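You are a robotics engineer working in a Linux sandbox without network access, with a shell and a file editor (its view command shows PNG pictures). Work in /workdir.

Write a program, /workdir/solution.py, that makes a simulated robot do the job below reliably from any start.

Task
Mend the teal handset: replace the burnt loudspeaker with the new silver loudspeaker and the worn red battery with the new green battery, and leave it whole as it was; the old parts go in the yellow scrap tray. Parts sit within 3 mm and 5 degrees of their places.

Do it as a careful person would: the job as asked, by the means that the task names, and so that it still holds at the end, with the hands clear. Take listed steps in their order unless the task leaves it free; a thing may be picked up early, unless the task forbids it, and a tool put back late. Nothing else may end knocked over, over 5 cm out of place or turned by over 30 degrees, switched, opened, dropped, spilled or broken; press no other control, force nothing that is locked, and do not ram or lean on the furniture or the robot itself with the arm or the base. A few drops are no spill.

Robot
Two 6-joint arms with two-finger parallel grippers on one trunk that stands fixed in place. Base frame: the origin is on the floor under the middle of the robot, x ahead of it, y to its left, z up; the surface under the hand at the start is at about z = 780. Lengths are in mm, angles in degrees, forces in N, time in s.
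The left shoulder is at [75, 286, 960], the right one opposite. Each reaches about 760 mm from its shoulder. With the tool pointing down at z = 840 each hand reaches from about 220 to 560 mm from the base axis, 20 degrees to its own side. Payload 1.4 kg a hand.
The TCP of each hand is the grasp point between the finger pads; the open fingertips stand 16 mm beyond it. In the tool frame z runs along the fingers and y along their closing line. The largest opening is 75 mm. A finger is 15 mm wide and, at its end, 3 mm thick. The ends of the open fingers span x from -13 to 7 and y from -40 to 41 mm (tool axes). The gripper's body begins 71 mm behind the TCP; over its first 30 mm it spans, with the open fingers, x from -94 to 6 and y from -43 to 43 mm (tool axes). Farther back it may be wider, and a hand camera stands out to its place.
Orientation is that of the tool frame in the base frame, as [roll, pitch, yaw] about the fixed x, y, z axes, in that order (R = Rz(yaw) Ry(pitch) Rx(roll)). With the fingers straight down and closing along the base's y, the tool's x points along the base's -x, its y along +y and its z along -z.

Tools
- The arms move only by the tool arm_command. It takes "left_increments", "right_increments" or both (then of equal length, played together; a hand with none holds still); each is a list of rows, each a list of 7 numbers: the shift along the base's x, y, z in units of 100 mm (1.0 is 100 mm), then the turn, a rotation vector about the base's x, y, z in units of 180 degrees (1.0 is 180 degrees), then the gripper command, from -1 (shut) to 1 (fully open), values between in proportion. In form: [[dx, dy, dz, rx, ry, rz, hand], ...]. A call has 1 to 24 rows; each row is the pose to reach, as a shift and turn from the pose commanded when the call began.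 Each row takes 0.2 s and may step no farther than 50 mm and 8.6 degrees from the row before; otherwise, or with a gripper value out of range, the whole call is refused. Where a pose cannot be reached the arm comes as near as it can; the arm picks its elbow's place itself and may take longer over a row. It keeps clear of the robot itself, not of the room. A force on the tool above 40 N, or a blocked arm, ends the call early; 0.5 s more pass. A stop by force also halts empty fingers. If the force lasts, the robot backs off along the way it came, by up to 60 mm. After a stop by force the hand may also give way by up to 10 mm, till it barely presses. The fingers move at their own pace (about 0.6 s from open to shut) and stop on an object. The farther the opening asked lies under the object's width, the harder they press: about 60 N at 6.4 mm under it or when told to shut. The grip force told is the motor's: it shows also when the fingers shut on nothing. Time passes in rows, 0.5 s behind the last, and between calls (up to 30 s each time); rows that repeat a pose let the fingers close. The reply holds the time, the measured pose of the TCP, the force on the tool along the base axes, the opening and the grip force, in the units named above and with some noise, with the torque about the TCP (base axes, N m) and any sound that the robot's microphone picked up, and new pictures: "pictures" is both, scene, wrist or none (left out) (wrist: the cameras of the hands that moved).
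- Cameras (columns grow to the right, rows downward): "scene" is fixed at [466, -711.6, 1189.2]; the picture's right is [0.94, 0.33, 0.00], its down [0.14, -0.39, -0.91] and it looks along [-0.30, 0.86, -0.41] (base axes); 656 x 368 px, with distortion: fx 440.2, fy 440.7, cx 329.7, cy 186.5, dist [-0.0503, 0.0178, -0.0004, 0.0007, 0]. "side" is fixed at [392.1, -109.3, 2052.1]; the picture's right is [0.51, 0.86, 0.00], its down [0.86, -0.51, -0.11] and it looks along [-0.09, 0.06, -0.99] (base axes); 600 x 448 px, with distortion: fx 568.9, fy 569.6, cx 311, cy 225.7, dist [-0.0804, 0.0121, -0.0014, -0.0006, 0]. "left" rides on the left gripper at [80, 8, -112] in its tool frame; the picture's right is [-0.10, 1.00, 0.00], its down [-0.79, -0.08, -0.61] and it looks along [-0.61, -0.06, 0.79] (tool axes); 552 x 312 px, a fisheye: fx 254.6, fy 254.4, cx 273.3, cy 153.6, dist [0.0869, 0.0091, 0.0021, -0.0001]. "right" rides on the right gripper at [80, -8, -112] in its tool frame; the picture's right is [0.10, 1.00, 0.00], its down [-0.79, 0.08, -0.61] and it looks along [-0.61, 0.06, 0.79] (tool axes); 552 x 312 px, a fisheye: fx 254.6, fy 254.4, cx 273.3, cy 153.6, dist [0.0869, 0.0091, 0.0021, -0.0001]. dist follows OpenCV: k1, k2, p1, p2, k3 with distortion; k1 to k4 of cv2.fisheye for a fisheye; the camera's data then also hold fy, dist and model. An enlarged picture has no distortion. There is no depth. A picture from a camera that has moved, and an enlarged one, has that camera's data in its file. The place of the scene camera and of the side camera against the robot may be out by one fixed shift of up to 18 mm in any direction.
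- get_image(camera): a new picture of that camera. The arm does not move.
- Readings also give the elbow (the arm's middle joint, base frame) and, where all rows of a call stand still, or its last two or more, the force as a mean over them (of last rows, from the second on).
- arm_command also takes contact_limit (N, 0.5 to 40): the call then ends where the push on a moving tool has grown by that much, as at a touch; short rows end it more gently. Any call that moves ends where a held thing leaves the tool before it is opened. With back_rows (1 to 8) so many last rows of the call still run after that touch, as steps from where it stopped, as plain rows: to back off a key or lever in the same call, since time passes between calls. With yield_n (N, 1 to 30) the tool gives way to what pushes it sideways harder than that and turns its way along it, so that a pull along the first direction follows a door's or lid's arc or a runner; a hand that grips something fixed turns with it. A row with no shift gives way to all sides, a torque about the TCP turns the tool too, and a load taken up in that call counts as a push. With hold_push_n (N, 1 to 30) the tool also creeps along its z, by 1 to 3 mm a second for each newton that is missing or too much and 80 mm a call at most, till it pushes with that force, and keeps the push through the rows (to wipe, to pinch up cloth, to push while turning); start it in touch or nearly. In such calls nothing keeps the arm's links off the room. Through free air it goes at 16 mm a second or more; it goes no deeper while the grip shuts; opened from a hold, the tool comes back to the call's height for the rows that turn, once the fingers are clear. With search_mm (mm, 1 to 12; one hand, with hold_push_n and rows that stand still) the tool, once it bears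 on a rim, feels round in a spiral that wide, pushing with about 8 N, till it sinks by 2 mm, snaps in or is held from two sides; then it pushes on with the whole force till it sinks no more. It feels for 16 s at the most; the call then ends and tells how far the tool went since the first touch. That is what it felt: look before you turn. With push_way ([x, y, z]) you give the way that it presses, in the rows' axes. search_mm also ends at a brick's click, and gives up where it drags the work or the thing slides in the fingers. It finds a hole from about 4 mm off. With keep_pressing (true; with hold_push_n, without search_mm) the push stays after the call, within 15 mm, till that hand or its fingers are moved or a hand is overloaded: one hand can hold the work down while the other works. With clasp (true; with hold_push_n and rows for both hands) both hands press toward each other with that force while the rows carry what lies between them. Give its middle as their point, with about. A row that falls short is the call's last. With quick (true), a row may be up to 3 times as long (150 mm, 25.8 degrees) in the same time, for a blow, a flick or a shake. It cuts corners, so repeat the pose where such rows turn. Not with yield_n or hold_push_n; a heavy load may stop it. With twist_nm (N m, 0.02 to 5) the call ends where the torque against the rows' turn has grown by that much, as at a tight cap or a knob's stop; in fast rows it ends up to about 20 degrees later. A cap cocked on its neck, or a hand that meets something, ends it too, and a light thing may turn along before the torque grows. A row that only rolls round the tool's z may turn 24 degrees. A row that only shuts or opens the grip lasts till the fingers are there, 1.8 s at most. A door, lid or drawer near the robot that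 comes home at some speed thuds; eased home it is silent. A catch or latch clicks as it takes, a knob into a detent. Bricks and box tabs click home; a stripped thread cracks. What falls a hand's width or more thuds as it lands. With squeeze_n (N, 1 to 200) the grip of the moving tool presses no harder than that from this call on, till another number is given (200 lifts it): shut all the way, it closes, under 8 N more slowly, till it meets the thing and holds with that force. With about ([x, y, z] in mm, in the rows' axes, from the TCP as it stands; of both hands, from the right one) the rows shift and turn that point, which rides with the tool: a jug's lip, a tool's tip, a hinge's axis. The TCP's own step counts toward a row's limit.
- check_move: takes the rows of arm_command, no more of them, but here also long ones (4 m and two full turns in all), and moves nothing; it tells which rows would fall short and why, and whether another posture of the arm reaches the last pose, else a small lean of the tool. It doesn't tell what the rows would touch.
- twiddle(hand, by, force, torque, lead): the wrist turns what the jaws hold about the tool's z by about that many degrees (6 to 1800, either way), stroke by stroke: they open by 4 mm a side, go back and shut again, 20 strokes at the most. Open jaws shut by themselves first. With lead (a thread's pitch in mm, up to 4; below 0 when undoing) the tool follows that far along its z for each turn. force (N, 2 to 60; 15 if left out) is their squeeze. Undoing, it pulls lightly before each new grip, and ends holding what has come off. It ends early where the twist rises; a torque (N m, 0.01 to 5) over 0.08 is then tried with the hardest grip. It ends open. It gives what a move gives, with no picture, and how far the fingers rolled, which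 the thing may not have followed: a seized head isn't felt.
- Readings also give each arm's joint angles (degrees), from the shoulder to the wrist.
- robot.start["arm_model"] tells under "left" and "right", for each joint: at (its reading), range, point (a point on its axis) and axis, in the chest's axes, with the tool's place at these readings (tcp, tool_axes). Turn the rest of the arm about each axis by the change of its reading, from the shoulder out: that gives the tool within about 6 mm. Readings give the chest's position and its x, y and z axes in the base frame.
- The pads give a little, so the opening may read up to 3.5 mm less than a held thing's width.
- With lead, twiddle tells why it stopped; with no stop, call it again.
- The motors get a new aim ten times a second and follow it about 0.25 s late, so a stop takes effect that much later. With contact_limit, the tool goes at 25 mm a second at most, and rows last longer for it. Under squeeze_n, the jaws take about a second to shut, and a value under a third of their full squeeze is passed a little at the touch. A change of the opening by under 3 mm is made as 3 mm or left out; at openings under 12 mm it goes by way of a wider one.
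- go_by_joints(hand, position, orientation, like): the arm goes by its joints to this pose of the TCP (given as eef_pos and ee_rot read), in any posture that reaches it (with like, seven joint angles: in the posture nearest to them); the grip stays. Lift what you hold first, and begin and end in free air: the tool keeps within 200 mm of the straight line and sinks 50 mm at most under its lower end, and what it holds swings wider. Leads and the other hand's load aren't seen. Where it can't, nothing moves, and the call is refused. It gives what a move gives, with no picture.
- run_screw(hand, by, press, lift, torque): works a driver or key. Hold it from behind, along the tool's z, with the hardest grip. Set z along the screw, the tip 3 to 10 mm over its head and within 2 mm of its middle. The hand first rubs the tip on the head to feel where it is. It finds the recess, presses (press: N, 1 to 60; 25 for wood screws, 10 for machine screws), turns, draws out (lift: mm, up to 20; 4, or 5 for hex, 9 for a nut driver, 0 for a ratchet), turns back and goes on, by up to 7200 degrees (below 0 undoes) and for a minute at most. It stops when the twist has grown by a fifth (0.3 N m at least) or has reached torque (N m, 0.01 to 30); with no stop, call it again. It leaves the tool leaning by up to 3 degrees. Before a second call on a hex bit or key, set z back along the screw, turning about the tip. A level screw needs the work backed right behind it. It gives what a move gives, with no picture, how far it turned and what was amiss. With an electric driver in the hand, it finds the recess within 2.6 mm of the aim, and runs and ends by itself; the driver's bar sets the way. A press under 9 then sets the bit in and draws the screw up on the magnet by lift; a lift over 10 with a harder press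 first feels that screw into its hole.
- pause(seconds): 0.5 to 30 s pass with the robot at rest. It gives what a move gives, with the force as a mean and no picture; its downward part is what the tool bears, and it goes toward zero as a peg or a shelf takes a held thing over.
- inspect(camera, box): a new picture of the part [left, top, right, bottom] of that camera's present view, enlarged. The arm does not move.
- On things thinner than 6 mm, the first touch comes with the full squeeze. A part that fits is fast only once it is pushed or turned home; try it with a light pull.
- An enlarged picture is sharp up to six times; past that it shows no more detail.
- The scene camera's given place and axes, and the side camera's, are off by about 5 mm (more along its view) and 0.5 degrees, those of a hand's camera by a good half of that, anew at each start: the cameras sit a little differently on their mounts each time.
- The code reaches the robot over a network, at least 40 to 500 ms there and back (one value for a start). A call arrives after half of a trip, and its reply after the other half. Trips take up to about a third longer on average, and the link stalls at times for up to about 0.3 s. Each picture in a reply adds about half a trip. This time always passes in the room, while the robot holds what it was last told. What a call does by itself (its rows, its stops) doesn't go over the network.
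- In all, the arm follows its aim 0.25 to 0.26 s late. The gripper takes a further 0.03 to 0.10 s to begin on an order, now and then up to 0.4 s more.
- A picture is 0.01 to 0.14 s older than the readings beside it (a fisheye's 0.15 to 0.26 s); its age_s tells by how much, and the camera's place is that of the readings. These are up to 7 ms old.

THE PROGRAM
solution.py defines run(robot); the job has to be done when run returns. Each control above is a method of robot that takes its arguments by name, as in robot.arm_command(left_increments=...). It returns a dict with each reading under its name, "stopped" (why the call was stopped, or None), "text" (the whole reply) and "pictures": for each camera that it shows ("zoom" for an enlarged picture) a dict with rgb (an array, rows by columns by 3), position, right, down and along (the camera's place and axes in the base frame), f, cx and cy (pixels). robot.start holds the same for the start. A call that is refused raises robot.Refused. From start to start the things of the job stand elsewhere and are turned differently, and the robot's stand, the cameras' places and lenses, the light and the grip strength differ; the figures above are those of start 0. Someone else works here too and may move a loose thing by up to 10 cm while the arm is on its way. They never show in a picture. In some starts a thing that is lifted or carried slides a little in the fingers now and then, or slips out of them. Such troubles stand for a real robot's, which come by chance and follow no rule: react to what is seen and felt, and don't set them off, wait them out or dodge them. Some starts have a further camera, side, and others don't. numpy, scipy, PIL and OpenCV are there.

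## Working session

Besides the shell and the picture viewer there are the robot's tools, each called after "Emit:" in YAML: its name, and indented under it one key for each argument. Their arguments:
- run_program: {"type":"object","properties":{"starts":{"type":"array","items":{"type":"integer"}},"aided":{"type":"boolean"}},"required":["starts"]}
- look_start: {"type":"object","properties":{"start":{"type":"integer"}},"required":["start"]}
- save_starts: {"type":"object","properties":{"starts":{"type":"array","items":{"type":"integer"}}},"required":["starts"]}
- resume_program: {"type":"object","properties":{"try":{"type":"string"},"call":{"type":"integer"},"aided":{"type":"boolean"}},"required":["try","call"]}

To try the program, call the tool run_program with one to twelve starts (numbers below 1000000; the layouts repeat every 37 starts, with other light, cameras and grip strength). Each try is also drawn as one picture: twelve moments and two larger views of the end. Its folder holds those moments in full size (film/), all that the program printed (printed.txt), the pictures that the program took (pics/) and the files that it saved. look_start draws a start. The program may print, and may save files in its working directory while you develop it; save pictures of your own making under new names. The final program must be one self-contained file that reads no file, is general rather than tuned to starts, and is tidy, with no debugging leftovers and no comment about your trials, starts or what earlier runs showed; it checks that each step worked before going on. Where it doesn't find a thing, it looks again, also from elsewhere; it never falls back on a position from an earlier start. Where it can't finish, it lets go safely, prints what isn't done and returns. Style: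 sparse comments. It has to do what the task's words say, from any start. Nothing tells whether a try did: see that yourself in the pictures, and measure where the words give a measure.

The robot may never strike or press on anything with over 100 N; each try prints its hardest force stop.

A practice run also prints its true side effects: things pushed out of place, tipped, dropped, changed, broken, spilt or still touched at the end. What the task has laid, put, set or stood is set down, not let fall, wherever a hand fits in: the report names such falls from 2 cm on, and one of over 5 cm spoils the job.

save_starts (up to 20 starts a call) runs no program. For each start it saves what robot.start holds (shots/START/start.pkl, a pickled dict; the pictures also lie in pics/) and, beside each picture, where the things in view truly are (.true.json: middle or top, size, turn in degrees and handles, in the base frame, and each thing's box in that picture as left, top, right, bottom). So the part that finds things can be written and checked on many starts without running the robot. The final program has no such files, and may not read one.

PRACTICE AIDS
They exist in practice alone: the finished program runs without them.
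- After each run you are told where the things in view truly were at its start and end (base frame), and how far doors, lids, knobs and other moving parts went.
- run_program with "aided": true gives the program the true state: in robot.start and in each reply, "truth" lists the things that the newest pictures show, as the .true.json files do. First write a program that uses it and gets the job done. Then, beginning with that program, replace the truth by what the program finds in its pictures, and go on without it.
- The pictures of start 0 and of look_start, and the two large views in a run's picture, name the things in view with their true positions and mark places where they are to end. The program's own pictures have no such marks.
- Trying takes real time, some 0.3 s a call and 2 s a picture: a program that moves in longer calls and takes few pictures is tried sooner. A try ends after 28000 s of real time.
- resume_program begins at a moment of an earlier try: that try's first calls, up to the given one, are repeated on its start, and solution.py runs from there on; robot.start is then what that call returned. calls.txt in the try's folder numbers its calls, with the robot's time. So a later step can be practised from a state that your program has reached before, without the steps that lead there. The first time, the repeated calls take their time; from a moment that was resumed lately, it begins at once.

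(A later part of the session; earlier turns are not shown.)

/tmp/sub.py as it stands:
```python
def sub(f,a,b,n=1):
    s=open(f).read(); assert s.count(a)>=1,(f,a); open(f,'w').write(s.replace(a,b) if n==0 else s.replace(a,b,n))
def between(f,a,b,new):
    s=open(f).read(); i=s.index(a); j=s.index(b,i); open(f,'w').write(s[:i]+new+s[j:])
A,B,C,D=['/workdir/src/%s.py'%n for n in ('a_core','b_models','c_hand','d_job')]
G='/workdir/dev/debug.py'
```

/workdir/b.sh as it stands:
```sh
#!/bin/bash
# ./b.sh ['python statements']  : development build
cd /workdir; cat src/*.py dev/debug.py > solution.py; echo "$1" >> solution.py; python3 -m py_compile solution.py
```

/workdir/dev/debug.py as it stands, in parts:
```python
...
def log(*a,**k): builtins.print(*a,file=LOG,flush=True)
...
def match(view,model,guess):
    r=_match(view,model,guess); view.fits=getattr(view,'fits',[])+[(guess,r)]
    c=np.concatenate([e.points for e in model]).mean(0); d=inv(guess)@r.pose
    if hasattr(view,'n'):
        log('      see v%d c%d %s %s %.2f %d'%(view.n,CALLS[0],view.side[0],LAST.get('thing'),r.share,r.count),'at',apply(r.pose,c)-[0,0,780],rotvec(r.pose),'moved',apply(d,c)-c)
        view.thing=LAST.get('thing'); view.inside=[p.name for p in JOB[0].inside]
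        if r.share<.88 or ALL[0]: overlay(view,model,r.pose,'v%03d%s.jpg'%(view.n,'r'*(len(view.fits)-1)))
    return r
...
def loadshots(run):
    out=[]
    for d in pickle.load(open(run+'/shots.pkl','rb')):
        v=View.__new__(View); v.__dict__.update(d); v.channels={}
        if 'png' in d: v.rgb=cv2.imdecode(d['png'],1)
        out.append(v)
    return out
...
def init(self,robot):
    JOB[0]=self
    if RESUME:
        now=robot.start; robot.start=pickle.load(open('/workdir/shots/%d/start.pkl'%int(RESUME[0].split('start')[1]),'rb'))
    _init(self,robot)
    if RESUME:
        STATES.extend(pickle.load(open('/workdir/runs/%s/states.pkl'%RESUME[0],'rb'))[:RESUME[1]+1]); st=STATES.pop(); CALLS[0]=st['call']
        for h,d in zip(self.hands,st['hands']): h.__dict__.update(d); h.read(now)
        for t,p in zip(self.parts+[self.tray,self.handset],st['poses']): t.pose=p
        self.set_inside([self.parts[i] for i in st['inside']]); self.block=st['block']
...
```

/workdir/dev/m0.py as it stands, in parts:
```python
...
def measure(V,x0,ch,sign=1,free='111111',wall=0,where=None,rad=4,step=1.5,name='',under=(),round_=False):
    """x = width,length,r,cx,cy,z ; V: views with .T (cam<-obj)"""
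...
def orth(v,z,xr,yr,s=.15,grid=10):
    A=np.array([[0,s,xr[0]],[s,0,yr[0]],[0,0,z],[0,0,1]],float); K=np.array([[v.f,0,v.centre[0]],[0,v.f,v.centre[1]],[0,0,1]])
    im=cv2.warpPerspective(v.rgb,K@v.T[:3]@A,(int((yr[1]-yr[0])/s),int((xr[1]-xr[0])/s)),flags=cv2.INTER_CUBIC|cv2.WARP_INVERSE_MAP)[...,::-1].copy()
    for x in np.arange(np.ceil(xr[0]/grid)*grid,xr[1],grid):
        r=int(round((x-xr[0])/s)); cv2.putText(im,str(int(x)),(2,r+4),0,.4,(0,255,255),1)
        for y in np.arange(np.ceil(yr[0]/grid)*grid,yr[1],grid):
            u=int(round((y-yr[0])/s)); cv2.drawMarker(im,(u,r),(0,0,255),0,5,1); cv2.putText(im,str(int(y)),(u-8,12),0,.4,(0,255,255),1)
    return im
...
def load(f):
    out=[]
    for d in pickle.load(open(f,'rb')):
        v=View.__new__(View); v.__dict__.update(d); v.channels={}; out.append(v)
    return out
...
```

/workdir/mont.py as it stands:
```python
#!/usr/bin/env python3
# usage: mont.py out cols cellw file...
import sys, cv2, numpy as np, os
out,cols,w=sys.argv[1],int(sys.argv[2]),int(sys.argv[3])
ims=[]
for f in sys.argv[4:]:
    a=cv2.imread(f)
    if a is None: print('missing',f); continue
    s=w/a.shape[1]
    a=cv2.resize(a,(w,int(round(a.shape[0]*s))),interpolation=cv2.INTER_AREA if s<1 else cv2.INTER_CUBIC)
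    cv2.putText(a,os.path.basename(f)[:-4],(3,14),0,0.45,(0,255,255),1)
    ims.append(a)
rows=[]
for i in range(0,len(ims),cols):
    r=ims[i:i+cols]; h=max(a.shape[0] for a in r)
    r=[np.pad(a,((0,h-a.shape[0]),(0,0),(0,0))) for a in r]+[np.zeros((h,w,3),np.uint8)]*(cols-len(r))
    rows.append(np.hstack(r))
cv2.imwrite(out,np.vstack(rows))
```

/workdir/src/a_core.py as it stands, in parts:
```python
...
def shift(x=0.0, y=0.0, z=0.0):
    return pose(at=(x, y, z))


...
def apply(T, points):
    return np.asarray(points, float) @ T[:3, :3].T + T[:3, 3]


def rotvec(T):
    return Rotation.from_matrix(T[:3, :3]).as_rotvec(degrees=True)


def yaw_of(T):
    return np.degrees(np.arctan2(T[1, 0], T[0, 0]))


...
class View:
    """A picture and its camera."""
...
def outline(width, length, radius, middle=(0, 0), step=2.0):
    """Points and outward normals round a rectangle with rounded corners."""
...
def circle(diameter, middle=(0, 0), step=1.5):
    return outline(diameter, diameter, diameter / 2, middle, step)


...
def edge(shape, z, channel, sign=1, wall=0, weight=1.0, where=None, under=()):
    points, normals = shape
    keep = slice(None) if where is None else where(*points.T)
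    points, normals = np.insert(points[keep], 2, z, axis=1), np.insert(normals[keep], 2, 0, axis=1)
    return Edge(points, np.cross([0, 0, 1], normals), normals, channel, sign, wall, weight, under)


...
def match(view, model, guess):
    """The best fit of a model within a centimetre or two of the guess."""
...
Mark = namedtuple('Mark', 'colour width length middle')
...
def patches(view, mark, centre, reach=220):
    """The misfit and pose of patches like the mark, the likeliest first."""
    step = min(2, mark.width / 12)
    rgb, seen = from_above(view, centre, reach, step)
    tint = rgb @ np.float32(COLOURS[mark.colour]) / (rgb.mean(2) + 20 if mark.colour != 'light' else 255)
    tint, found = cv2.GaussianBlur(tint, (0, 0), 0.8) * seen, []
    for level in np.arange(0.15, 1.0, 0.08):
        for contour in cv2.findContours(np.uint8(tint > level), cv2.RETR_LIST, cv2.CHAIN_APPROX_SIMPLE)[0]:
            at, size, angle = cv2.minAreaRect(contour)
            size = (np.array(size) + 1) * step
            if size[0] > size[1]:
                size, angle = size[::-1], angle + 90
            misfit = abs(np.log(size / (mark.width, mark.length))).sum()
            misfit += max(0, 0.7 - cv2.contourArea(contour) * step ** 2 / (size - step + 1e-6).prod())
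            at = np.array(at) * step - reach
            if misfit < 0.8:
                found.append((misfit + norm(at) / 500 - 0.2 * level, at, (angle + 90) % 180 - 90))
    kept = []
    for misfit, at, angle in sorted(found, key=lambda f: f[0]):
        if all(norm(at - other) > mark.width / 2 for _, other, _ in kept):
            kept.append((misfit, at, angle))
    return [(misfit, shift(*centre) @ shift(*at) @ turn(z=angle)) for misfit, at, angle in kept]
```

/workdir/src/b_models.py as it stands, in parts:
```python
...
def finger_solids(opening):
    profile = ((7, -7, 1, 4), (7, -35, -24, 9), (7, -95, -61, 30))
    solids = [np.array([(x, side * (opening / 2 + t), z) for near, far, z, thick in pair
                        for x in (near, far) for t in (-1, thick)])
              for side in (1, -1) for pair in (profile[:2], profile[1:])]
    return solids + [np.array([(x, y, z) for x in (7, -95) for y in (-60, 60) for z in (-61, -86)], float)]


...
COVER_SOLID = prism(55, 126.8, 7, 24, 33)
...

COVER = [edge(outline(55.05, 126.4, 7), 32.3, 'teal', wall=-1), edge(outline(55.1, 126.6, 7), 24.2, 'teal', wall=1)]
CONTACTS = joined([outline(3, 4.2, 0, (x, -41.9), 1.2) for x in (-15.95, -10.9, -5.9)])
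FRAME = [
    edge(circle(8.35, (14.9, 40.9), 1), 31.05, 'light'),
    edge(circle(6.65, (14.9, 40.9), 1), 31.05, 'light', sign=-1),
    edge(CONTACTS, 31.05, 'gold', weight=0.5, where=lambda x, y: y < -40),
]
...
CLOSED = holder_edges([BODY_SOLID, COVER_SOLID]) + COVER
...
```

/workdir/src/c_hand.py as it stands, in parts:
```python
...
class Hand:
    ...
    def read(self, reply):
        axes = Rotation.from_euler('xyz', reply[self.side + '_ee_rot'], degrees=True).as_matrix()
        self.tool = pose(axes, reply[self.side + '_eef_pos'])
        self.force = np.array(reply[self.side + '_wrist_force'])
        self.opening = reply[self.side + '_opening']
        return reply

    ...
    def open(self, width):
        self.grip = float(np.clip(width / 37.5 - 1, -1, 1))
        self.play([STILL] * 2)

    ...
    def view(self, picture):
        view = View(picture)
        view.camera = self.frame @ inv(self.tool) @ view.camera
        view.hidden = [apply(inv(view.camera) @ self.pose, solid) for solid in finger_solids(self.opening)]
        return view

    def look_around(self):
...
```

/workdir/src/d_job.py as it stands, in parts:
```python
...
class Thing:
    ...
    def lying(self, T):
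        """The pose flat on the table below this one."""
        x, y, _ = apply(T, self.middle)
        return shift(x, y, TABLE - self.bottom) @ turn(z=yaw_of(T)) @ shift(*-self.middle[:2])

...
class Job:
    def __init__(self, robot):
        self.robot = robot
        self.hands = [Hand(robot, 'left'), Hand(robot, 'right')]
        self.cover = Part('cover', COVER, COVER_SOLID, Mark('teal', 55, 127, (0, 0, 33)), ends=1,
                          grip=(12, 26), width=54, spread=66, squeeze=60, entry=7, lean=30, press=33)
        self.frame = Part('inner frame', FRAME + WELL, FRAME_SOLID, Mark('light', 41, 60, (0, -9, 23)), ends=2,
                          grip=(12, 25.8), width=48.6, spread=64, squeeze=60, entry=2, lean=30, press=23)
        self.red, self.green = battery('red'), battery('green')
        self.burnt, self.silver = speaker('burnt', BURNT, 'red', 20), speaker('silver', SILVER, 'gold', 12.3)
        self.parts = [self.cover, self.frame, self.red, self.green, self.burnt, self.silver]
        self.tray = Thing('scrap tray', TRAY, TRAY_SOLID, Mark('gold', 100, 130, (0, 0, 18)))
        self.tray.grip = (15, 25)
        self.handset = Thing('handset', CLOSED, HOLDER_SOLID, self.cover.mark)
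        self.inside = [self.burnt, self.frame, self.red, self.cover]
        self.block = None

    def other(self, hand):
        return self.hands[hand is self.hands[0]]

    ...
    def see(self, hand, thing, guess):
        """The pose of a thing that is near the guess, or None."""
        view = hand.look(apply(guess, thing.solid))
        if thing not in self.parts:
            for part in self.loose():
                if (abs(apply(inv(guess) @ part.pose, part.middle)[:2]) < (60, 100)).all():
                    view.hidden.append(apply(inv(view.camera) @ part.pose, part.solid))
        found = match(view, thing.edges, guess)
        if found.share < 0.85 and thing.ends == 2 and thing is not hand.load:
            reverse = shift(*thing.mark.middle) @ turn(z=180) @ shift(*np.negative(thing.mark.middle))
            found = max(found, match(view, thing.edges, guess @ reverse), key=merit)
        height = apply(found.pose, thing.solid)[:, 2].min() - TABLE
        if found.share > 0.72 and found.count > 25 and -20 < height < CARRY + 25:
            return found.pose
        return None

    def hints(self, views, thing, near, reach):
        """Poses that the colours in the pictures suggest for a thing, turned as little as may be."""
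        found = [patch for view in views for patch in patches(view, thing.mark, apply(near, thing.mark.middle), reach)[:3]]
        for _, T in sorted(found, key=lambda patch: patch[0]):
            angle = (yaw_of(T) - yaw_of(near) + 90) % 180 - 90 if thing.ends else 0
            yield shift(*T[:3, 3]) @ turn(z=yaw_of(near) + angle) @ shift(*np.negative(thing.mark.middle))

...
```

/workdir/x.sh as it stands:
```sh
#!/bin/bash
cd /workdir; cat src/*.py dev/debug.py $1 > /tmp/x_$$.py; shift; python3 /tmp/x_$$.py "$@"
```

```bash
cd /workdir; R=runs/033_start0; python3 mont.py /tmp/m.png 3 520 $R/v025.jpg $R/v020.jpg $R/v028.jpg $R/v008.jpg $R/v010.jpg $R/v011.jpg && echo ok;  sed -n '/STEP 1/,/STEP 2/p' runs/033_start0/log.txt | cut -c1-190
```

```text
ok
STEP 1 call 8
  * find c8 green battery 
        c9 r t11 n1 [ 0.9 -0.3 14.2] -> [364.2 -53.2  86.3] F [-1.8 -1.8 -0.7] op 75.0
        c10 r t13 n4 [88.3 61.4 14.7] -> [451.3   6.7 102. ] F [ 5.5  5.2 -0.3] op 75.0
      see v3 c11 r green_battery 0.08 12 at [454.4    3.66  20.42] [-0.2  -0.11 -2.64] moved [  2.71 -19.41  14.49]
      see v3 c11 r green_battery 0.12 18 at [462.04  23.84 -28.82] [ -0.08  -0.34 179.7 ] moved [ -7.28  -9.07 -34.74]
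      see v5 c13 r green_battery 0.51 78 at [477.08   1.58   9.72] [ 0.64  0.36 -0.72] moved [-0.61 -0.48  3.79]
      see v5 c13 r green_battery 0.51 78 at [480.05  -6.64   9.61] [  0.57  -1.01 179.28] moved [0.71 0.42 3.68]
      see v6 c14 r green_battery 0.17 19 at [394.34 153.41   6.37] [ 1.01 -2.07 -4.47] moved [ 6.65 -6.66  0.44]
      see v6 c14 r green_battery 0.12 10 at [386.15 130.11  12.14] [ -1.2   -1.01 177.53] moved [ 4.61 21.67  6.21]
      see v7 c15 r green_battery 0.04 5 at [333.86 -39.63  11.48] [ 1.02 -0.59 52.28] moved [-0.07 -2.02  5.56]
      see v7 c15 r green_battery 0.04 5 at [338.37 -45.44   0.58] [   0.18   -0.38 -129.04] moved [ 4.85  0.88 -5.34]
        c16 r t16 n7 [ 26.6 -22.1  -0.1] -> [476.3 -14.5 102.7] F [-4.4 -3.4 -1.2] op 75.0
      see v8 c17 r green_battery 0.43 54 at [485.01   8.14  -8.22] [1.59 1.97 0.28] moved [ -0.68  12.07 -14.14]
      see v8 c17 r green_battery 0.50 63 at [485.41  -2.3   -3.6 ] [  0.01   1.34 179.08] moved [ 3.35 -9.92 -9.52]
      see v10 c19 r green_battery 0.43 54 at [488.95  14.38 -17.04] [-0.19  0.58 -0.48] moved [ 11.26  19.31 -22.96]
      see v10 c19 r green_battery 0.50 63 at [485.36  -2.4   -3.5 ] [ -0.01   1.41 179.14] moved [ -4.6  -10.82  -9.43]
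      see v11 c20 r green_battery 0.45 56 at [342.38  65.28  -2.47] [ 3.49 -2.4  -3.  ] moved [-16.31  19.21  -8.39]
      see v11 c20 r green_battery 0.46 57 at [356.69  35.02  21.38] [ -0.65  -0.41 178.66] moved [ 5.07  2.76 15.45]
      see v12 c21 r green_battery 0.10 14 at [380.63 158.65   3.91] [ -1.11   0.18 -85.2 ] moved [-19.2   11.27  -2.02]
      see v12 c21 r green_battery 0.08 11 at [379.29 116.86  19.11] [ 0.59  0.81 95.  ] moved [-19.53 -18.21  13.19]
        c22 r t21 n11 [ -91.5 -235.5    0.5] -> [ 384.4 -247.6  102.3] F [0.3 1.4 0. ] op 75.0
      see v13 c23 r green_battery 0.95 146 at [ 383.6  -232.09   15.86] [ 1.25  0.88 30.43] moved [7.   9.54 9.94]
STEP 2 call 23
```

View /tmp/m.png

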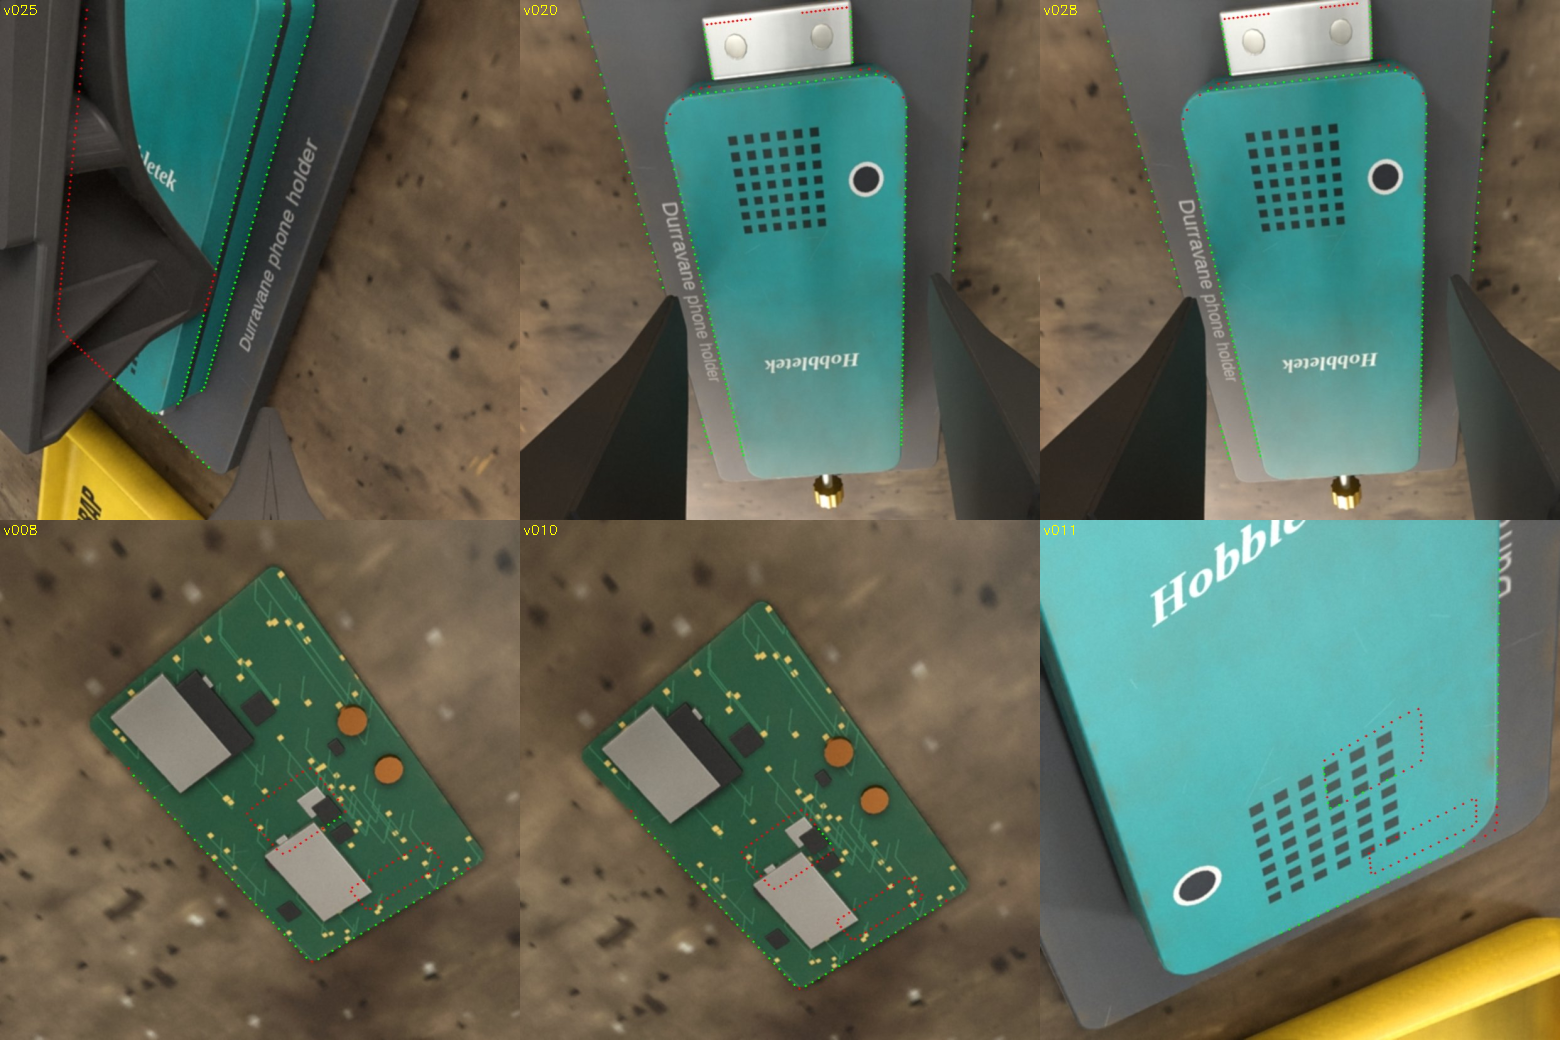

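```bash
cd /workdir; cat dev/ba2.py; cat dev/m0.py | head -50; grep -l "closed" runs/*/solution.py
```

```text
import sys; sys.path.insert(0,'/workdir/dev')
from ba import *
import vis0
from vis0 import TT,inv,app,campose
def bundle(run,centre=(360,0),z=795,half=150,use=lambda p:p['tag']=='w'):
    S=pickle.load(open(run+'/shots.pkl','rb')); W=[p for p in S if use(p)]
    poses=[(Cof(p),np.array(p['position'])) for p in W]
    poses,P=solve(W,poses,centre,z=z,half=half)
    poses,P=level(poses,P)
    poses,P=solve(W,poses,centre,z=z,half=half,gate=25)
    poses,P=level(poses,P)
    h,b=np.histogram(P[:,2],np.arange(775,820,.5)); print([(float(x),int(y)) for x,y in zip(b,h) if y>2])
    k=-1
    for p in S:
        if use(p): k+=1; C,pos=poses[k]; E=TT(C.T,pos)@inv(campose(p))
        p['W']=E@campose(p)
    return S,P
if __name__=='__main__':
    S,P=bundle(sys.argv[1])
    pickle.dump((S,P),open(sys.argv[1]+'/b2.pkl','wb'))
sys.path.insert(0,'/workdir/dev'); import ba
from scipy.optimize import least_squares
def bundle(S,centre,z=795,half=140):
    W=[v for v in S if v.kind=='w']
    D=[dict(rgb=v.rgb,f=v.f,cx=v.centre[0],cy=v.centre[1]) for v in W]
    poses=[(v.camera[:3,:3].T,v.camera[:3,3]) for v in W]
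    for gate in (40,25):
        poses,P=ba.solve(D,poses,centre,z=z,half=half,gate=gate); poses,P=ba.level(poses,P)
    h,b=np.histogram(P[:,2],np.arange(775,820,.5)); print([(float(x),int(y)) for x,y in zip(b,h) if y>2])
    k=-1
    for v in S:
        if v.kind=='w': k+=1; C,pos=poses[k]; E=pose(C.T,pos)@inv(v.camera)
        v.W=E@v.camera
def measure(V,x0,ch,sign=1,free='111111',wall=0,where=None,rad=4,step=1.5,name='',under=(),round_=False):
    """x = width,length,r,cx,cy,z ; V: views with .T (cam<-obj)"""
    x=np.array(x0,float); free=np.array([c=='1' for c in free]); P0,N=outline(*x[:3],(0,0),step); a,b,r=x[:3]
    core=P0-N*r; core/=np.maximum([a/2-r,b/2-r],1e-9)
    def pts(x):
        if round_: return np.insert(N*x[0]/2+x[3:5],2,x[5],axis=1)
        return np.insert(core*[x[0]/2-x[2],x[1]/2-x[2]]+N*x[2]+x[3:5],2,x[5],axis=1)
    N3=np.insert(N,2,0,axis=1)
    for rr in (rad,rad/2+1,2):
        obs=[]
        for v in V:
            P=pts(x); keep=wall*((inv(v.T)[:3,3]-P)*N3).sum(1)>=0; keep&=v.shows(apply(v.T,P),[apply(v.T,s) for s in under])
            if where: keep&=where(P[:,0],P[:,1])
            if not keep.any(): continue
            e=Edge(P[keep],np.cross([0,0,1],N3[keep]),N3[keep],ch,sign,0,1,()); _,u,n=visible(v,v.T,e)
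            q,ok=strongest(v,e,u,n,rr*max(1,v.f/500)); obs.append((v,keep,q,n,ok))
        def res(y):
            z=x.copy(); z[free]=y; P=pts(z)
            return np.concatenate([((v.pixels(apply(v.T,P[k]))-q)*n).sum(1)[ok]/max(1,v.f/700) for v,k,q,n,ok in obs]+[(z-x0)*.05])
        s=least_squares(res,x[free],loss='cauchy',f_scale=.3,bounds=(np.array(x0)[free]-4,np.array(x0)[free]+4)); x[free]=s.x
    print(name,ch,wall,x,'n',len(s.fun),'med',round(np.median(abs(s.fun)),2)); return x
def orth(v,z,xr,yr,s=.15,grid=10):
    A=np.array([[0,s,xr[0]],[s,0,yr[0]],[0,0,z],[0,0,1]],float); K=np.array([[v.f,0,v.centre[0]],[0,v.f,v.centre[1]],[0,0,1]])
    im=cv2.warpPerspective(v.rgb,K@v.T[:3]@A,(int((yr[1]-yr[0])/s),int((xr[1]-xr[0])/s)),flags=cv2.INTER_CUBIC|cv2.WARP_INVERSE_MAP)[...,::-1].copy()
    for x in np.arange(np.ceil(xr[0]/grid)*grid,xr[1],grid):
        r=int(round((x-xr[0])/s)); cv2.putText(im,str(int(x)),(2,r+4),0,.4,(0,255,255),1)
        for y in np.arange(np.ceil(yr[0]/grid)*grid,yr[1],grid):
            u=int(round((y-yr[0])/s)); cv2.drawMarker(im,(u,r),(0,0,255),0,5,1); cv2.putText(im,str(int(y)),(u-8,12),0,.4,(0,255,255),1)
    return im
def place(S,model,O,scale=1,reach=18):
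    VERB[0]=0; out=[]
    for v in S:
        v.hidden=[apply(inv(v.camera)@v.pose,s) for s in finger_solids(v.opening+4)]
        v.W=v.W.copy(); v.W[:3,3]=(v.W[:3,3]-[O[0,3],O[1,3],780])*scale+[O[0,3],O[1,3],780]
        if v.kind!='w': continue
        g=v.camera@inv(v.W)@O; r=fit(v,model,slide(v,model,g,reach,(-3,0,3)),(8,5,3,2),stiff=5); Q=v.W@inv(v.camera)@r.pose
        a=np.r_[apply(Q,[0,0,25]),rotvec(Q)]; print(a,round(r.share,2),r.count); out.append(a)
runs/029_start0/solution.py
runs/032_start0/solution.py
runs/032_start1/solution.py
runs/033_start0/solution.py
```

```bash
cd /workdir; python3 - <<'E'
exec(open('/tmp/sub.py').read())
sub(A,"for level in np.arange(0.15, 1.0, 0.08):","for level in np.arange(0.15, 1.3, 0.1):")
sub(A,"misfit + norm(at) / 500 - 0.2 * level","misfit + norm(at) / reach / 4 - 0.8 * level")
E
cat > /tmp/q8.py <<'E'
import json,glob,time
class Rb: pass
for n in range(24):
    rb=Rb(); rb.start=pickle.load(open('/workdir/shots/%d/start.pkl'%n,'rb')); tr={}
    for f in glob.glob('/workdir/shots/%d/pics/*.true.json'%n):
        for t in json.load(open(f))['things']:
            if 'centre' in t: tr[t['name']]=t
    job=Job(rb); out=''
    for cams in (('scene','left','right','side'),('scene','left','right')):
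      views=[View(rb.start['pictures'][c]) for c in cams]; out+=' ||'
      for thing,name in ((job.handset,'teal cover'),(job.green,'green battery'),(job.tray,'yellow scrap tray')):
        centre=shift(430,0) if thing is job.handset else shift(*tr['teal cover']['centre'][:2])
        near=thing.lying(centre@shift(*-thing.middle))
        P=list(job.hints(views,thing,near,300)); e=[apply(p,thing.middle)[:2]-tr[name]['centre'][:2] for p in P]; k=[i for i,x in enumerate(e) if norm(x)<70]
        out+=' | %d/%2d %3.0f %3.0f %3.0f'%(k[0],len(P),*e[k[0]],(yaw_of(P[k[0]])-tr[name]['yaw'])%180-90) if k else ' | none of %2d      '%len(P)
    log('%2d'%n,out)
E
./x.sh /tmp/q8.py
```

```text
 0  || | 0/ 7  -9 -10  -3 | 0/11  -3  -9  -1 | 0/11 -14  16   0 || | 0/ 5  -9 -10  -3 | 0/ 8  -3  -9  -1 | 0/ 8 -14  16   0
 1  || | 0/ 5   9   2   0 | 0/11  10  -0  -0 | 0/ 7   8   3   0 || | 0/ 4  29 -26   3 | 0/ 8  20  -2 -78 | 0/ 5  32 -33   0
 2  || | 0/ 4 -10 -33  -4 | 0/ 6  -5  -9  -2 | 0/10   2 -51  -8 || | 0/ 3 -10 -33  -4 | 0/ 3 -38  43   3 | 0/ 7   2 -51  -8
 3  || | 0/ 6  -4  -1  -3 | 0/10  -7   3  -2 | 0/10   7  -1   0 || | 0/ 5  -4  -1  -3 | 0/ 7  -7   3  -2 | 0/ 7   5  -4   0
 4  || | 0/ 5  16   3   0 | 0/11  21  -2  -1 | 0/11   3  -7  -2 || | 0/ 4  -5  -8   0 | 0/ 8  -5 -12   3 | 0/ 8   3  -7  -2
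 5  || | 0/ 7  -9   8   0 | 0/11 -17  -8   0 | 0/10 -12  -5   0 || | 0/ 5  -9   8   0 | 0/ 9   5   3   0 | 0/ 7  -8  16   0
 6  || | 0/ 6  -1 -11  -3 | 0/ 9  -3 -10  -4 | 0/10  12 -19  -4 || | 0/ 5  -1 -11  -3 | 0/ 7  -3 -10  -4 | 0/ 7  12 -19  -4
 7  || | 0/ 5  -7 -40   3 | 0/ 8 -14   4  -0 | 0/ 7 -10   6   0 || | 0/ 4  -7 -40   3 | 0/ 6  -2 -23  -1 | 0/ 5  -0 -11  -1
 8  || | 0/ 5 -48 -17   2 | 0/11  10   9   1 | 0/ 9   7  10   0 || | 0/ 4 -48 -17   2 | 0/ 9 -23 -17  -1 | 0/ 6 -52 -32   0
 9  || | 0/ 6 -14  -5   0 | 0/ 9   8 -13   0 | 0/11  22 -18  -2 || | 0/ 4 -14  -5   0 | 0/ 6  13  -7  -2 | 0/ 9  22 -18  -2
10  || | 0/ 6  -3 -13   0 | 0/ 8   5   5  -2 | 0/ 8  -6 -12   0 || | 0/ 5   6   4  -3 | 0/ 5   5   5  -2 | 0/ 7  -6 -12   0
11  || | 0/ 4   1 -15   0 | 0/10 -22   1  -2 | 0/10 -17   5   0 || | 0/ 3   1 -15   0 | 0/ 8 -19   8   3 | 0/ 8 -21  14   0
12  || | 0/ 4   5   7   0 | 0/12  -1  -6  -0 | 0/11 -16  -2   0 || | 0/ 3 -16   2   0 | 0/ 9  -1  -6  -0 | 0/ 8 -16  -2   0
13  || | 0/ 4  17  32  -6 | 0/10   3   4  -6 | 0/ 8  -1  10   0 || | 0/ 3  17  32  -6 | 0/ 7  22  12  -6 | 0/ 6  42  50  -4
14  || | 0/ 6 -11   8   0 | 0/10  -3   7   0 | 0/ 9  -6  -2   0 || | 0/ 4  -6  -4   0 | 0/ 7   1 -20   1 | 0/ 6  -6  -2   0
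15  || | 0/ 4  -5 -10   0 | 0/10  -3 -14   0 | 1/11  -6 -10   0 || | 1/ 3   3   6   0 | 0/ 7  -2 -25   1 | 1/ 8 -18 -24   0
16  || | 0/ 5   1 -10   0 | 0/11   1 -12  -1 | 0/ 9 -12 -11   8 || | 0/ 4  17 -12  -3 | 2/ 8  17 -55  -3 | 0/ 7 -12 -11   8
17  || | 0/ 8 -11  -7   0 | 0/11  -9 -13  -0 | 0/ 8  22  34   0 || | 0/ 6   6 -12   4 | 0/ 8  26 -36   2 | 0/ 8  22  34   0
18  || | 0/ 5  -2   6   3 | 0/11  -7 -19  -1 | 0/ 7  -7   3   2 || | 0/ 4  -2   6   3 | 0/ 8  -7 -19  -1 | 0/ 6  -7   3   2
19  || | 0/ 4 -18   8  -4 | 0/ 7  18   5  -0 | 0/11  -4   4  -4 || | 0/ 3 -18   8  -4 | 0/ 5 -24   3  -4 | 0/ 8  -4   4  -4
20  || | 0/ 5 -22  38  -4 | 0/10  15  12   0 | 0/10   1  -9   0 || | 0/ 4 -22  38  -4 | 0/ 8  15  12   0 | 0/ 7  22  18   0
21  || | 0/ 4 -14 -36   0 | 1/10   2  -3  -1 | 0/ 9 -10 -55   0 || | 0/ 3 -14 -36   0 | 3/ 7  14 -45  -0 | 0/ 6 -10 -55   0
22  || | 0/ 7   6 -25   2 | 1/10  -4 -14   1 | 1/11   1 -18   0 || | 0/ 5   6 -25   2 | 1/ 7  16 -28   2 | 1/ 9   1 -18   0
23  || | 0/ 4   8   3  -2 | 0/11  12  18  -3 | 0/12  15 -34   0 || | 0/ 3   8   3  -2 | 0/ 8  12  18  -3 | 0/ 9  15 -34   0
```

```bash
cd /workdir; cat > /tmp/c1.py <<'E'
exec(open('/workdir/dev/m0.py').read().split('def place')[0].replace("import ba","ba=None"))
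V=[]
for v in loadshots('/workdir/runs/029_start0'):
    if getattr(v,'tag','')=='closed':
        r=match(v,CLOSED,v.fits[-1][2]); v.T=inv(v.camera)@r.pose; V.append(v); log(r.share,inv(v.T)[:3,3])
for run in ('032_start0','032_start1'):
    for v in loadshots('/workdir/runs/'+run):
        if getattr(v,'thing','')=='handset': v.T=inv(v.camera)@v.fits[0][1][0]; V.append(v); log(v.fits[0][1][1],inv(v.T)[:3,3])
measure(V,(8.35,8.35,4.175,14.9,40.9,33),'red',1,'100111',step=1,round_=True,name='ring out')
measure(V,(6.6,6.6,3.3,14.9,40.9,33),'light',-1,'100111',step=1,round_=True,name='ring in')
measure(V,(8.35,8.35,4.175,14.9,40.9,33),'light',1,'100111',step=1,round_=True,name='ring out')
measure(V,(55,126.4,7,0,0,32.3),'teal',1,wall=-1,name='far')
measure(V,(55,126.4,7,0,0,24.2),'teal',1,wall=1,name='near bottom',rad=2)
measure(V,(54.5,126,7,0,0,32.8),'teal',1,wall=1,name='near top',rad=2)
measure(V,(33.45,152.45,.3,0,0,18.7),'light',1,'110111',wall=1,where=lambda x,y:abs(y)>65,name='jaw near',under=[COVER_SOLID])
ims=[orth(v,33,(-35,35),(20,85),.2) for v in V[:12]]
cv2.imwrite('/tmp/m.png',np.vstack([np.hstack(ims[i:i+4]) for i in (0,4,8)]))
E
./x.sh /tmp/c1.py
```

```text
      see v0 c0 l None 1.00 289 at [362.02  17.56  28.97] [2.05 1.48 0.53] moved [-0.   -0.06  0.03]Traceback (most recent call last):
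  File "/tmp/x_4690.py", line 1159, in <module>
    r=match(v,CLOSED,v.fits[-1][2]); v.T=inv(v.camera)@r.pose; V.append(v); log(r.share,inv(v.T)[:3,3])
  File "/tmp/x_4690.py", line 1071, in match
    view.thing=LAST.get('thing'); view.inside=[p.name for p in JOB[0].inside]
                                                               ^^^^^^^^^^^^^
AttributeError: 'NoneType' object has no attribute 'inside'
```

```bash
cd /workdir; sed -i "s/    if hasattr(view,'n'):\$/    if hasattr(view,'n') and JOB[0]:/" dev/debug.py; ./x.sh /tmp/c1.py
```

```text
1.0 [  6.15  35.14 206.61]
1.0 [  2.06  64.67 193.5 ]
0.9822695035460993 [  5.33 134.11 178.03]
0.8567961165048543 [-52.31  57.93 212.05]
0.908641975308642 [-46.8    6.59 220.21]
0.9921671018276762 [-146.11    3.1   185.01]
0.8523316062176166 [-65.7  -52.48 225.13]
1.0 [-18.72 -41.41 227.38]
0.9878048780487805 [ 15.64 -87.35 208.64]
0.98125 [  3.84 -82.76 207.3 ]
1.0 [ -0.36  62.24 207.21]
0.9465408805031447 [  0.33  88.67 203.94]
0.9933993399339934 [ -90.44 -116.91  144.6 ]
0.9933993399339934 [ -92.71 -106.8   146.45]
0.9693593314763231 [  7.6   93.98 218.43]
0.9129032258064517 [  1.84  90.08 208.38]
ring out red 0 [ 8.37  8.35  4.17 18.08 41.06 32.82] n 406 med 0.17
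PRINT ring out red 0 [ 8.37  8.35  4.17 18.08 41.06 32.82] n 406 med 0.17
ring in light 0 [ 5.81  6.6   3.3  18.2  41.18 32.71] n 233 med 0.17
PRINT ring in light 0 [ 5.81  6.6   3.3  18.2  41.18 32.71] n 233 med 0.17
ring out light 0 [ 8.33  8.35  4.17 18.08 41.07 32.88] n 406 med 0.15
PRINT ring out light 0 [ 8.33  8.35  4.17 18.08 41.07 32.88] n 406 med 0.15
far teal -1 [ 55.06 126.38   7.07  -0.     0.02  32.28] n 2760 med 0.14
PRINT far teal -1 [ 55.06 126.38   7.07  -0.     0.02  32.28] n 2760 med 0.14
near bottom teal 1 [ 54.98 126.58   7.11  -0.04   0.02  24.22] n 582 med 0.22
PRINT near bottom teal 1 [ 54.98 126.58   7.11  -0.04   0.02  24.22] n 582 med 0.22
near top teal 1 [ 55.36 126.24   7.62  -0.08   0.37  33.02] n 380 med 0.38
PRINT near top teal 1 [ 55.36 126.24   7.62  -0.08   0.37  33.02] n 380 med 0.38
jaw near light 1 [ 33.47 152.47   0.3   -0.03  -0.03  18.14] n 123 med 0.08
PRINT jaw near light 1 [ 33.47 152.47   0.3   -0.03  -0.03  18.14] n 123 med 0.08
```

```bash
cd /workdir; sed -i 's/14.9,40.9,33/18.1,41.05,32.9/; s/(6.6,6.6,3.3/(6,6,3/' /tmp/c1.py; ./x.sh /tmp/c1.py | grep "^ring"
```

```text
ring out red 0 [ 8.37  8.35  4.17 18.08 41.06 32.82] n 406 med 0.17
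ring in light 0 [ 6.09  6.    3.   18.08 41.07 32.88] n 293 med 0.21
ring out light 0 [ 8.33  8.35  4.17 18.08 41.07 32.88] n 406 med 0.15
```

View /tmp/m.png

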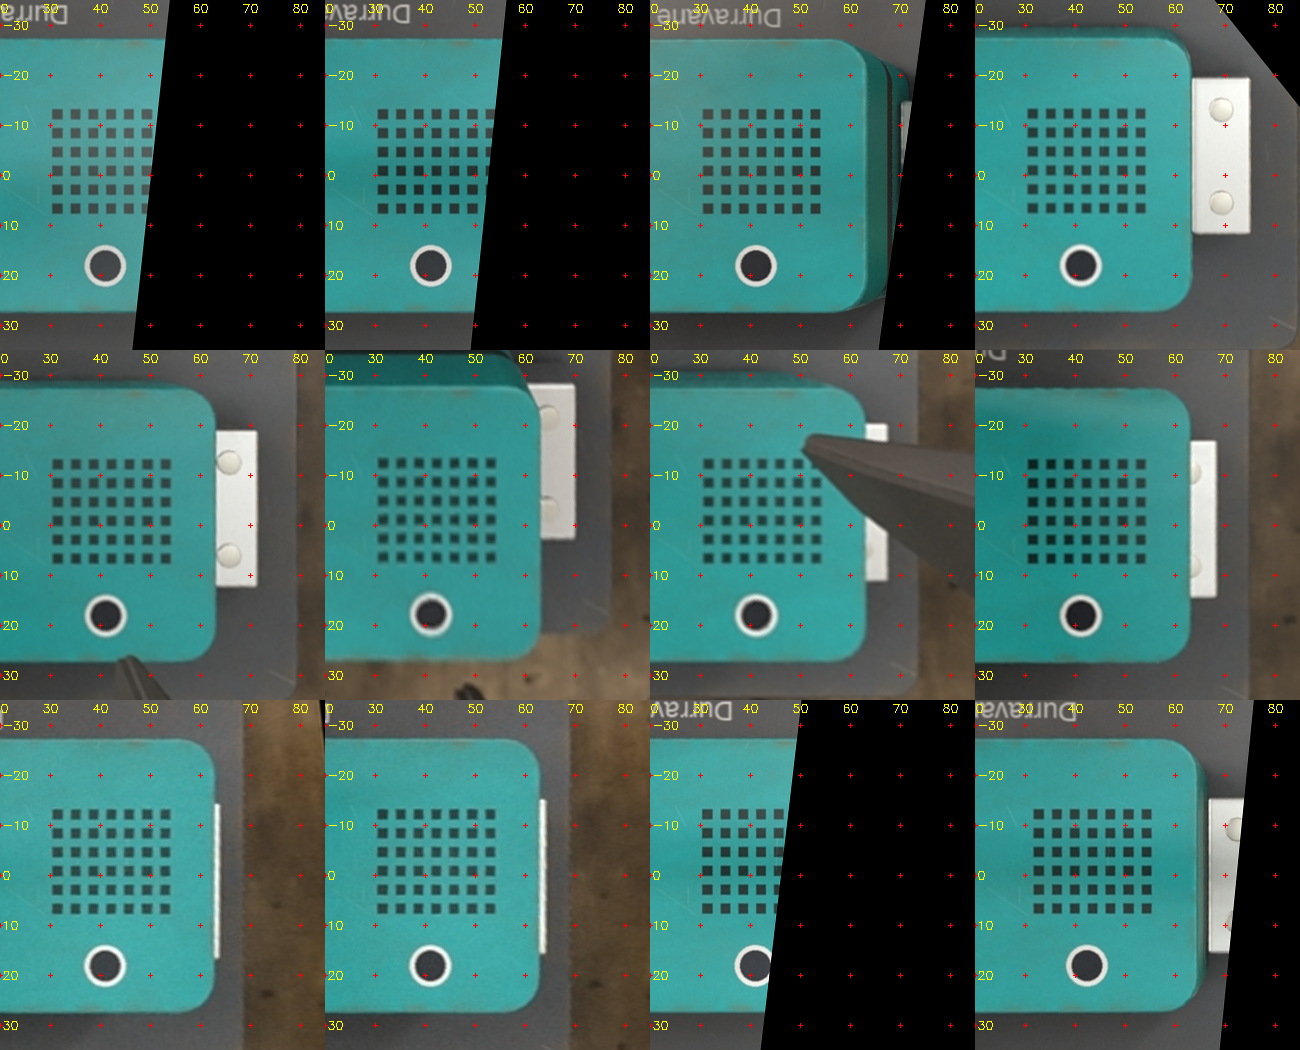

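```bash
cd /workdir; python3 - <<'E'
exec(open('/tmp/sub.py').read())
sub(B,"COVER = [edge(outline(55.05, 126.4, 7), 32.3, 'teal', wall=-1), edge(outline(55.1, 126.6, 7), 24.2, 'teal', wall=1)]","""COVER = [
    edge(outline(55.05, 126.4, 7), 32.3, 'teal', wall=-1),
    edge(outline(55, 126.6, 7), 24.2, 'teal', wall=1, weight=0.4),
    edge(circle(8.35, (18.1, 41.05), 0.8), 32.9, 'light'),
    edge(circle(6.1, (18.1, 41.05), 0.8), 32.9, 'light', sign=-1),
]""")
sub(C,"""        view.hidden = [apply(inv(view.camera) @ self.pose, solid) for solid in finger_solids(self.opening)]
        return view
""","""        self.hide_in(view)
        return view

    def hide_in(self, view):
        view.hidden += [apply(inv(view.camera) @ self.pose, solid) for solid in finger_solids(self.opening)]
""")
sub(D,"""        if thing not in self.parts:
            for part""","""        self.other(hand).hide_in(view)
        if thing not in self.parts:
            for part""")
sub(D,"Mark('teal', 55, 127, (0, 0, 33)), ends=1","Mark('teal', 55, 127, (0, 0, 33)), ends=2")
E
cat > /tmp/c2.py <<'E'
for run in ('033_start0','032_start1'):
  for v in loadshots('/workdir/runs/'+run):
    if getattr(v,'thing','')=='handset':
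        r=match(v,CLOSED,v.fits[0][0]); log(v.n,'%.2f -> %.2f'%(v.fits[0][1][1],r.share),apply(v.fits[0][1][0],(0,12,26)),apply(r.pose,(0,12,26)),rotvec(r.pose))
E
./x.sh /tmp/c2.py; ./b.sh 'TRIES=3'
```

```text
0 0.99 -> 0.98 [358.65   6.42 808.09] [358.64   6.44 808.07] [-1.07  1.39 -0.14]
1 0.99 -> 0.98 [359.75   4.87 808.41] [359.74   4.91 808.39] [-1.1   1.41 -0.43]
14 0.73 -> 0.61 [362.39  20.1  810.89] [362.4   19.83 810.88] [1.87 1.44 0.68]
15 1.00 -> 0.99 [363.2   28.54 811.94] [363.2   28.66 811.91] [1.59 1.49 0.82]
18 0.99 -> 0.97 [364.26   7.96 805.42] [364.27   8.39 805.43] [ 0.11  0.05 -0.52]
19 0.91 -> 0.93 [363.89   7.76 805.57] [363.9    8.88 805.65] [-0.14 -0.08 -0.5 ]
20 0.86 -> 0.91 [363.88   7.43 805.11] [363.89   8.7  805.01] [-0.09 -0.04 -0.53]
21 0.90 -> 0.91 [364.01   8.69 805.04] [364.01   8.72 804.92] [-0.09  0.02 -0.51]
22 0.90 -> 0.90 [363.99   8.63 804.89] [364.     8.65 804.79] [-0.12  0.07 -0.49]
23 0.90 -> 0.91 [363.96   8.57 804.95] [363.97   8.58 804.84] [-0.12  0.1  -0.5 ]
24 0.92 -> 0.90 [363.97   8.55 805.01] [363.97   8.59 804.92] [-0.15  0.03 -0.51]
25 0.66 -> 0.52 [366.56  11.19 805.1 ] [366.7   11.29 804.92] [ 0.41 -0.91  0.23]
26 0.99 -> 0.97 [362.95   7.44 805.27] [362.95   7.88 805.29] [ 0.09  0.05 -0.71]
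27 0.96 -> 0.92 [364.51   7.87 805.26] [364.52   8.9  805.36] [-0.1  -0.15 -0.49]
28 0.86 -> 0.91 [364.12   7.64 805.08] [364.12   8.92 805.05] [-0.13 -0.12 -0.52]
29 0.91 -> 0.91 [364.55   8.6  805.2 ] [364.54   8.65 805.13] [-0.14 -0.02 -0.49]
30 0.65 -> 0.50 [365.5   11.47 804.47] [365.59  11.51 804.36] [ 0.1  -0.71  0.09]
31 0.97 -> 0.97 [363.39   7.86 805.78] [363.39   7.98 805.81] [ 0.08  0.01 -0.69]
32 0.92 -> 0.91 [363.78   7.66 805.23] [363.81   8.78 805.31] [-0.06 -0.02 -0.89]
33 0.90 -> 0.93 [363.97   8.74 805.38] [363.96   8.79 805.32] [-0.16 -0.03 -0.58]
34 0.95 -> 0.92 [364.11   8.48 805.48] [364.1    8.55 805.38] [-0.18  0.02 -0.53]
35 0.65 -> 0.51 [366.47  10.95 806.2 ] [366.44  10.91 806.25] [ 0.11 -0.92 -0.11]
0 0.99 -> 0.99 [510.37 121.57 812.81] [510.35 121.58 812.83] [ 2.42 -0.59 -1.42]
1 0.99 -> 0.99 [506.45 123.   813.9 ] [506.45 123.01 813.92] [ 2.13 -0.37 -1.52]
4 0.97 -> 0.95 [504.7  112.23 800.07] [504.67 112.26 799.95] [-0.6   3.05  2.33]
5 0.91 -> 0.94 [502.83 112.02 803.36] [502.78 113.06 803.46] [-0.87  2.8   2.62]
```

Emit:
run_program:
  starts: [0]
  aided: true

```text
start 0: the program ran to its end; ended at 184 s after 169 calls; force stops 0; side effects: none; picture: runs/034_start0/film.png
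truly, at the start (base frame, mm): silver loudspeaker middle [360.0, -188.0, 797.0], turned -60.0 degrees; green battery middle [389.0, -238.0, 797.0], turned -60.0 degrees; teal handset middle [360.0, 0.0, 797.0], turned -90.0 degrees; inner frame middle [360.0, 0.0, 805.0], turned -90.0 degrees; teal cover middle [360.0, 0.0, 809.0], turned -90.0 degrees; yellow scrap tray top [355.0, 190.0, 784.0], turned -90.0 degrees; steel phone holder middle [360.0, 0.0, 789.0], turned -90.0 degrees; spares block middle [373.0, -222.0, 787.0], turned -60.0 degrees; yellow scrap tray middle [355.0, 190.0, 790.0], turned -90.0 degrees; speaker board middle [475.0, 0.0, 781.0], turned -90.0 degrees; soldering iron middle [515.0, 126.0, 811.0], turned 0.0 degrees; iron rest middle [515.0, 135.0, 800.0], turned -90.0 degrees; brass wool middle [625.0, 100.0, 794.0]; brass wool pot middle [625.0, 100.0, 795.0], turned -90.0 degrees; yellow cloth middle [661.0, -234.0, 783.0], its own corners [[580.0, -162.0, 787.0], [590.0, -309.0, 783.0], [737.0, -304.0, 784.0], [724.0, -161.0, 783.0]], 100% lying open; spare battery middle [672.0, -75.0, 782.0], turned 94.0 degrees
truly, at the end (base frame, mm): silver loudspeaker middle [360.0, -188.0, 797.0], turned -60.0 degrees; green battery middle [389.0, -238.0, 797.0], turned -60.0 degrees; teal handset middle [360.0, 0.0, 797.0], turned -90.0 degrees; inner frame middle [254.0, 59.0, 786.0], turned -90.0 degrees; teal cover middle [257.0, 204.0, 784.0], turned -90.0 degrees; burnt loudspeaker middle [356.0, 338.0, 783.0], turned -90.0 degrees; worn red battery middle [354.0, 173.0, 787.0], turned -90.0 degrees; yellow scrap tray top [355.0, 190.0, 784.0], turned -90.0 degrees; spares block middle [373.0, -222.0, 787.0], turned -60.0 degrees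; yellow scrap tray middle [355.0, 190.0, 790.0], turned -90.0 degrees; iron cord middle [502.0, 398.0, 786.0]; soldering iron middle [515.0, 126.0, 811.0], turned 0.0 degrees; iron rest middle [515.0, 135.0, 800.0], turned -90.0 degrees; steel phone holder middle [360.0, 0.0, 789.0], turned -90.0 degrees; station heat knob middle [599.0, 414.0, 807.0], turned to -120.0 degrees (shut -120.0, open 120.0); SIM adapter middle [582.0, 423.0, 781.0], turned 4.0 degrees
truly, parts that move: station heat knob turns from -120 (shut) to 120 (open) degrees: -120 at the start, -120 to -120 on the way, -120 at the end
Trying again: the burnt loudspeaker is not where it was.
Trying again: the burnt loudspeaker is not where it was.
Trying again: the burnt loudspeaker is not where it was.
Stopped, as it failed 3 times. Not done: scrap the burnt loudspeaker; fit the silver loudspeaker; fit the inner frame; fit the green battery; fit the cover.
```

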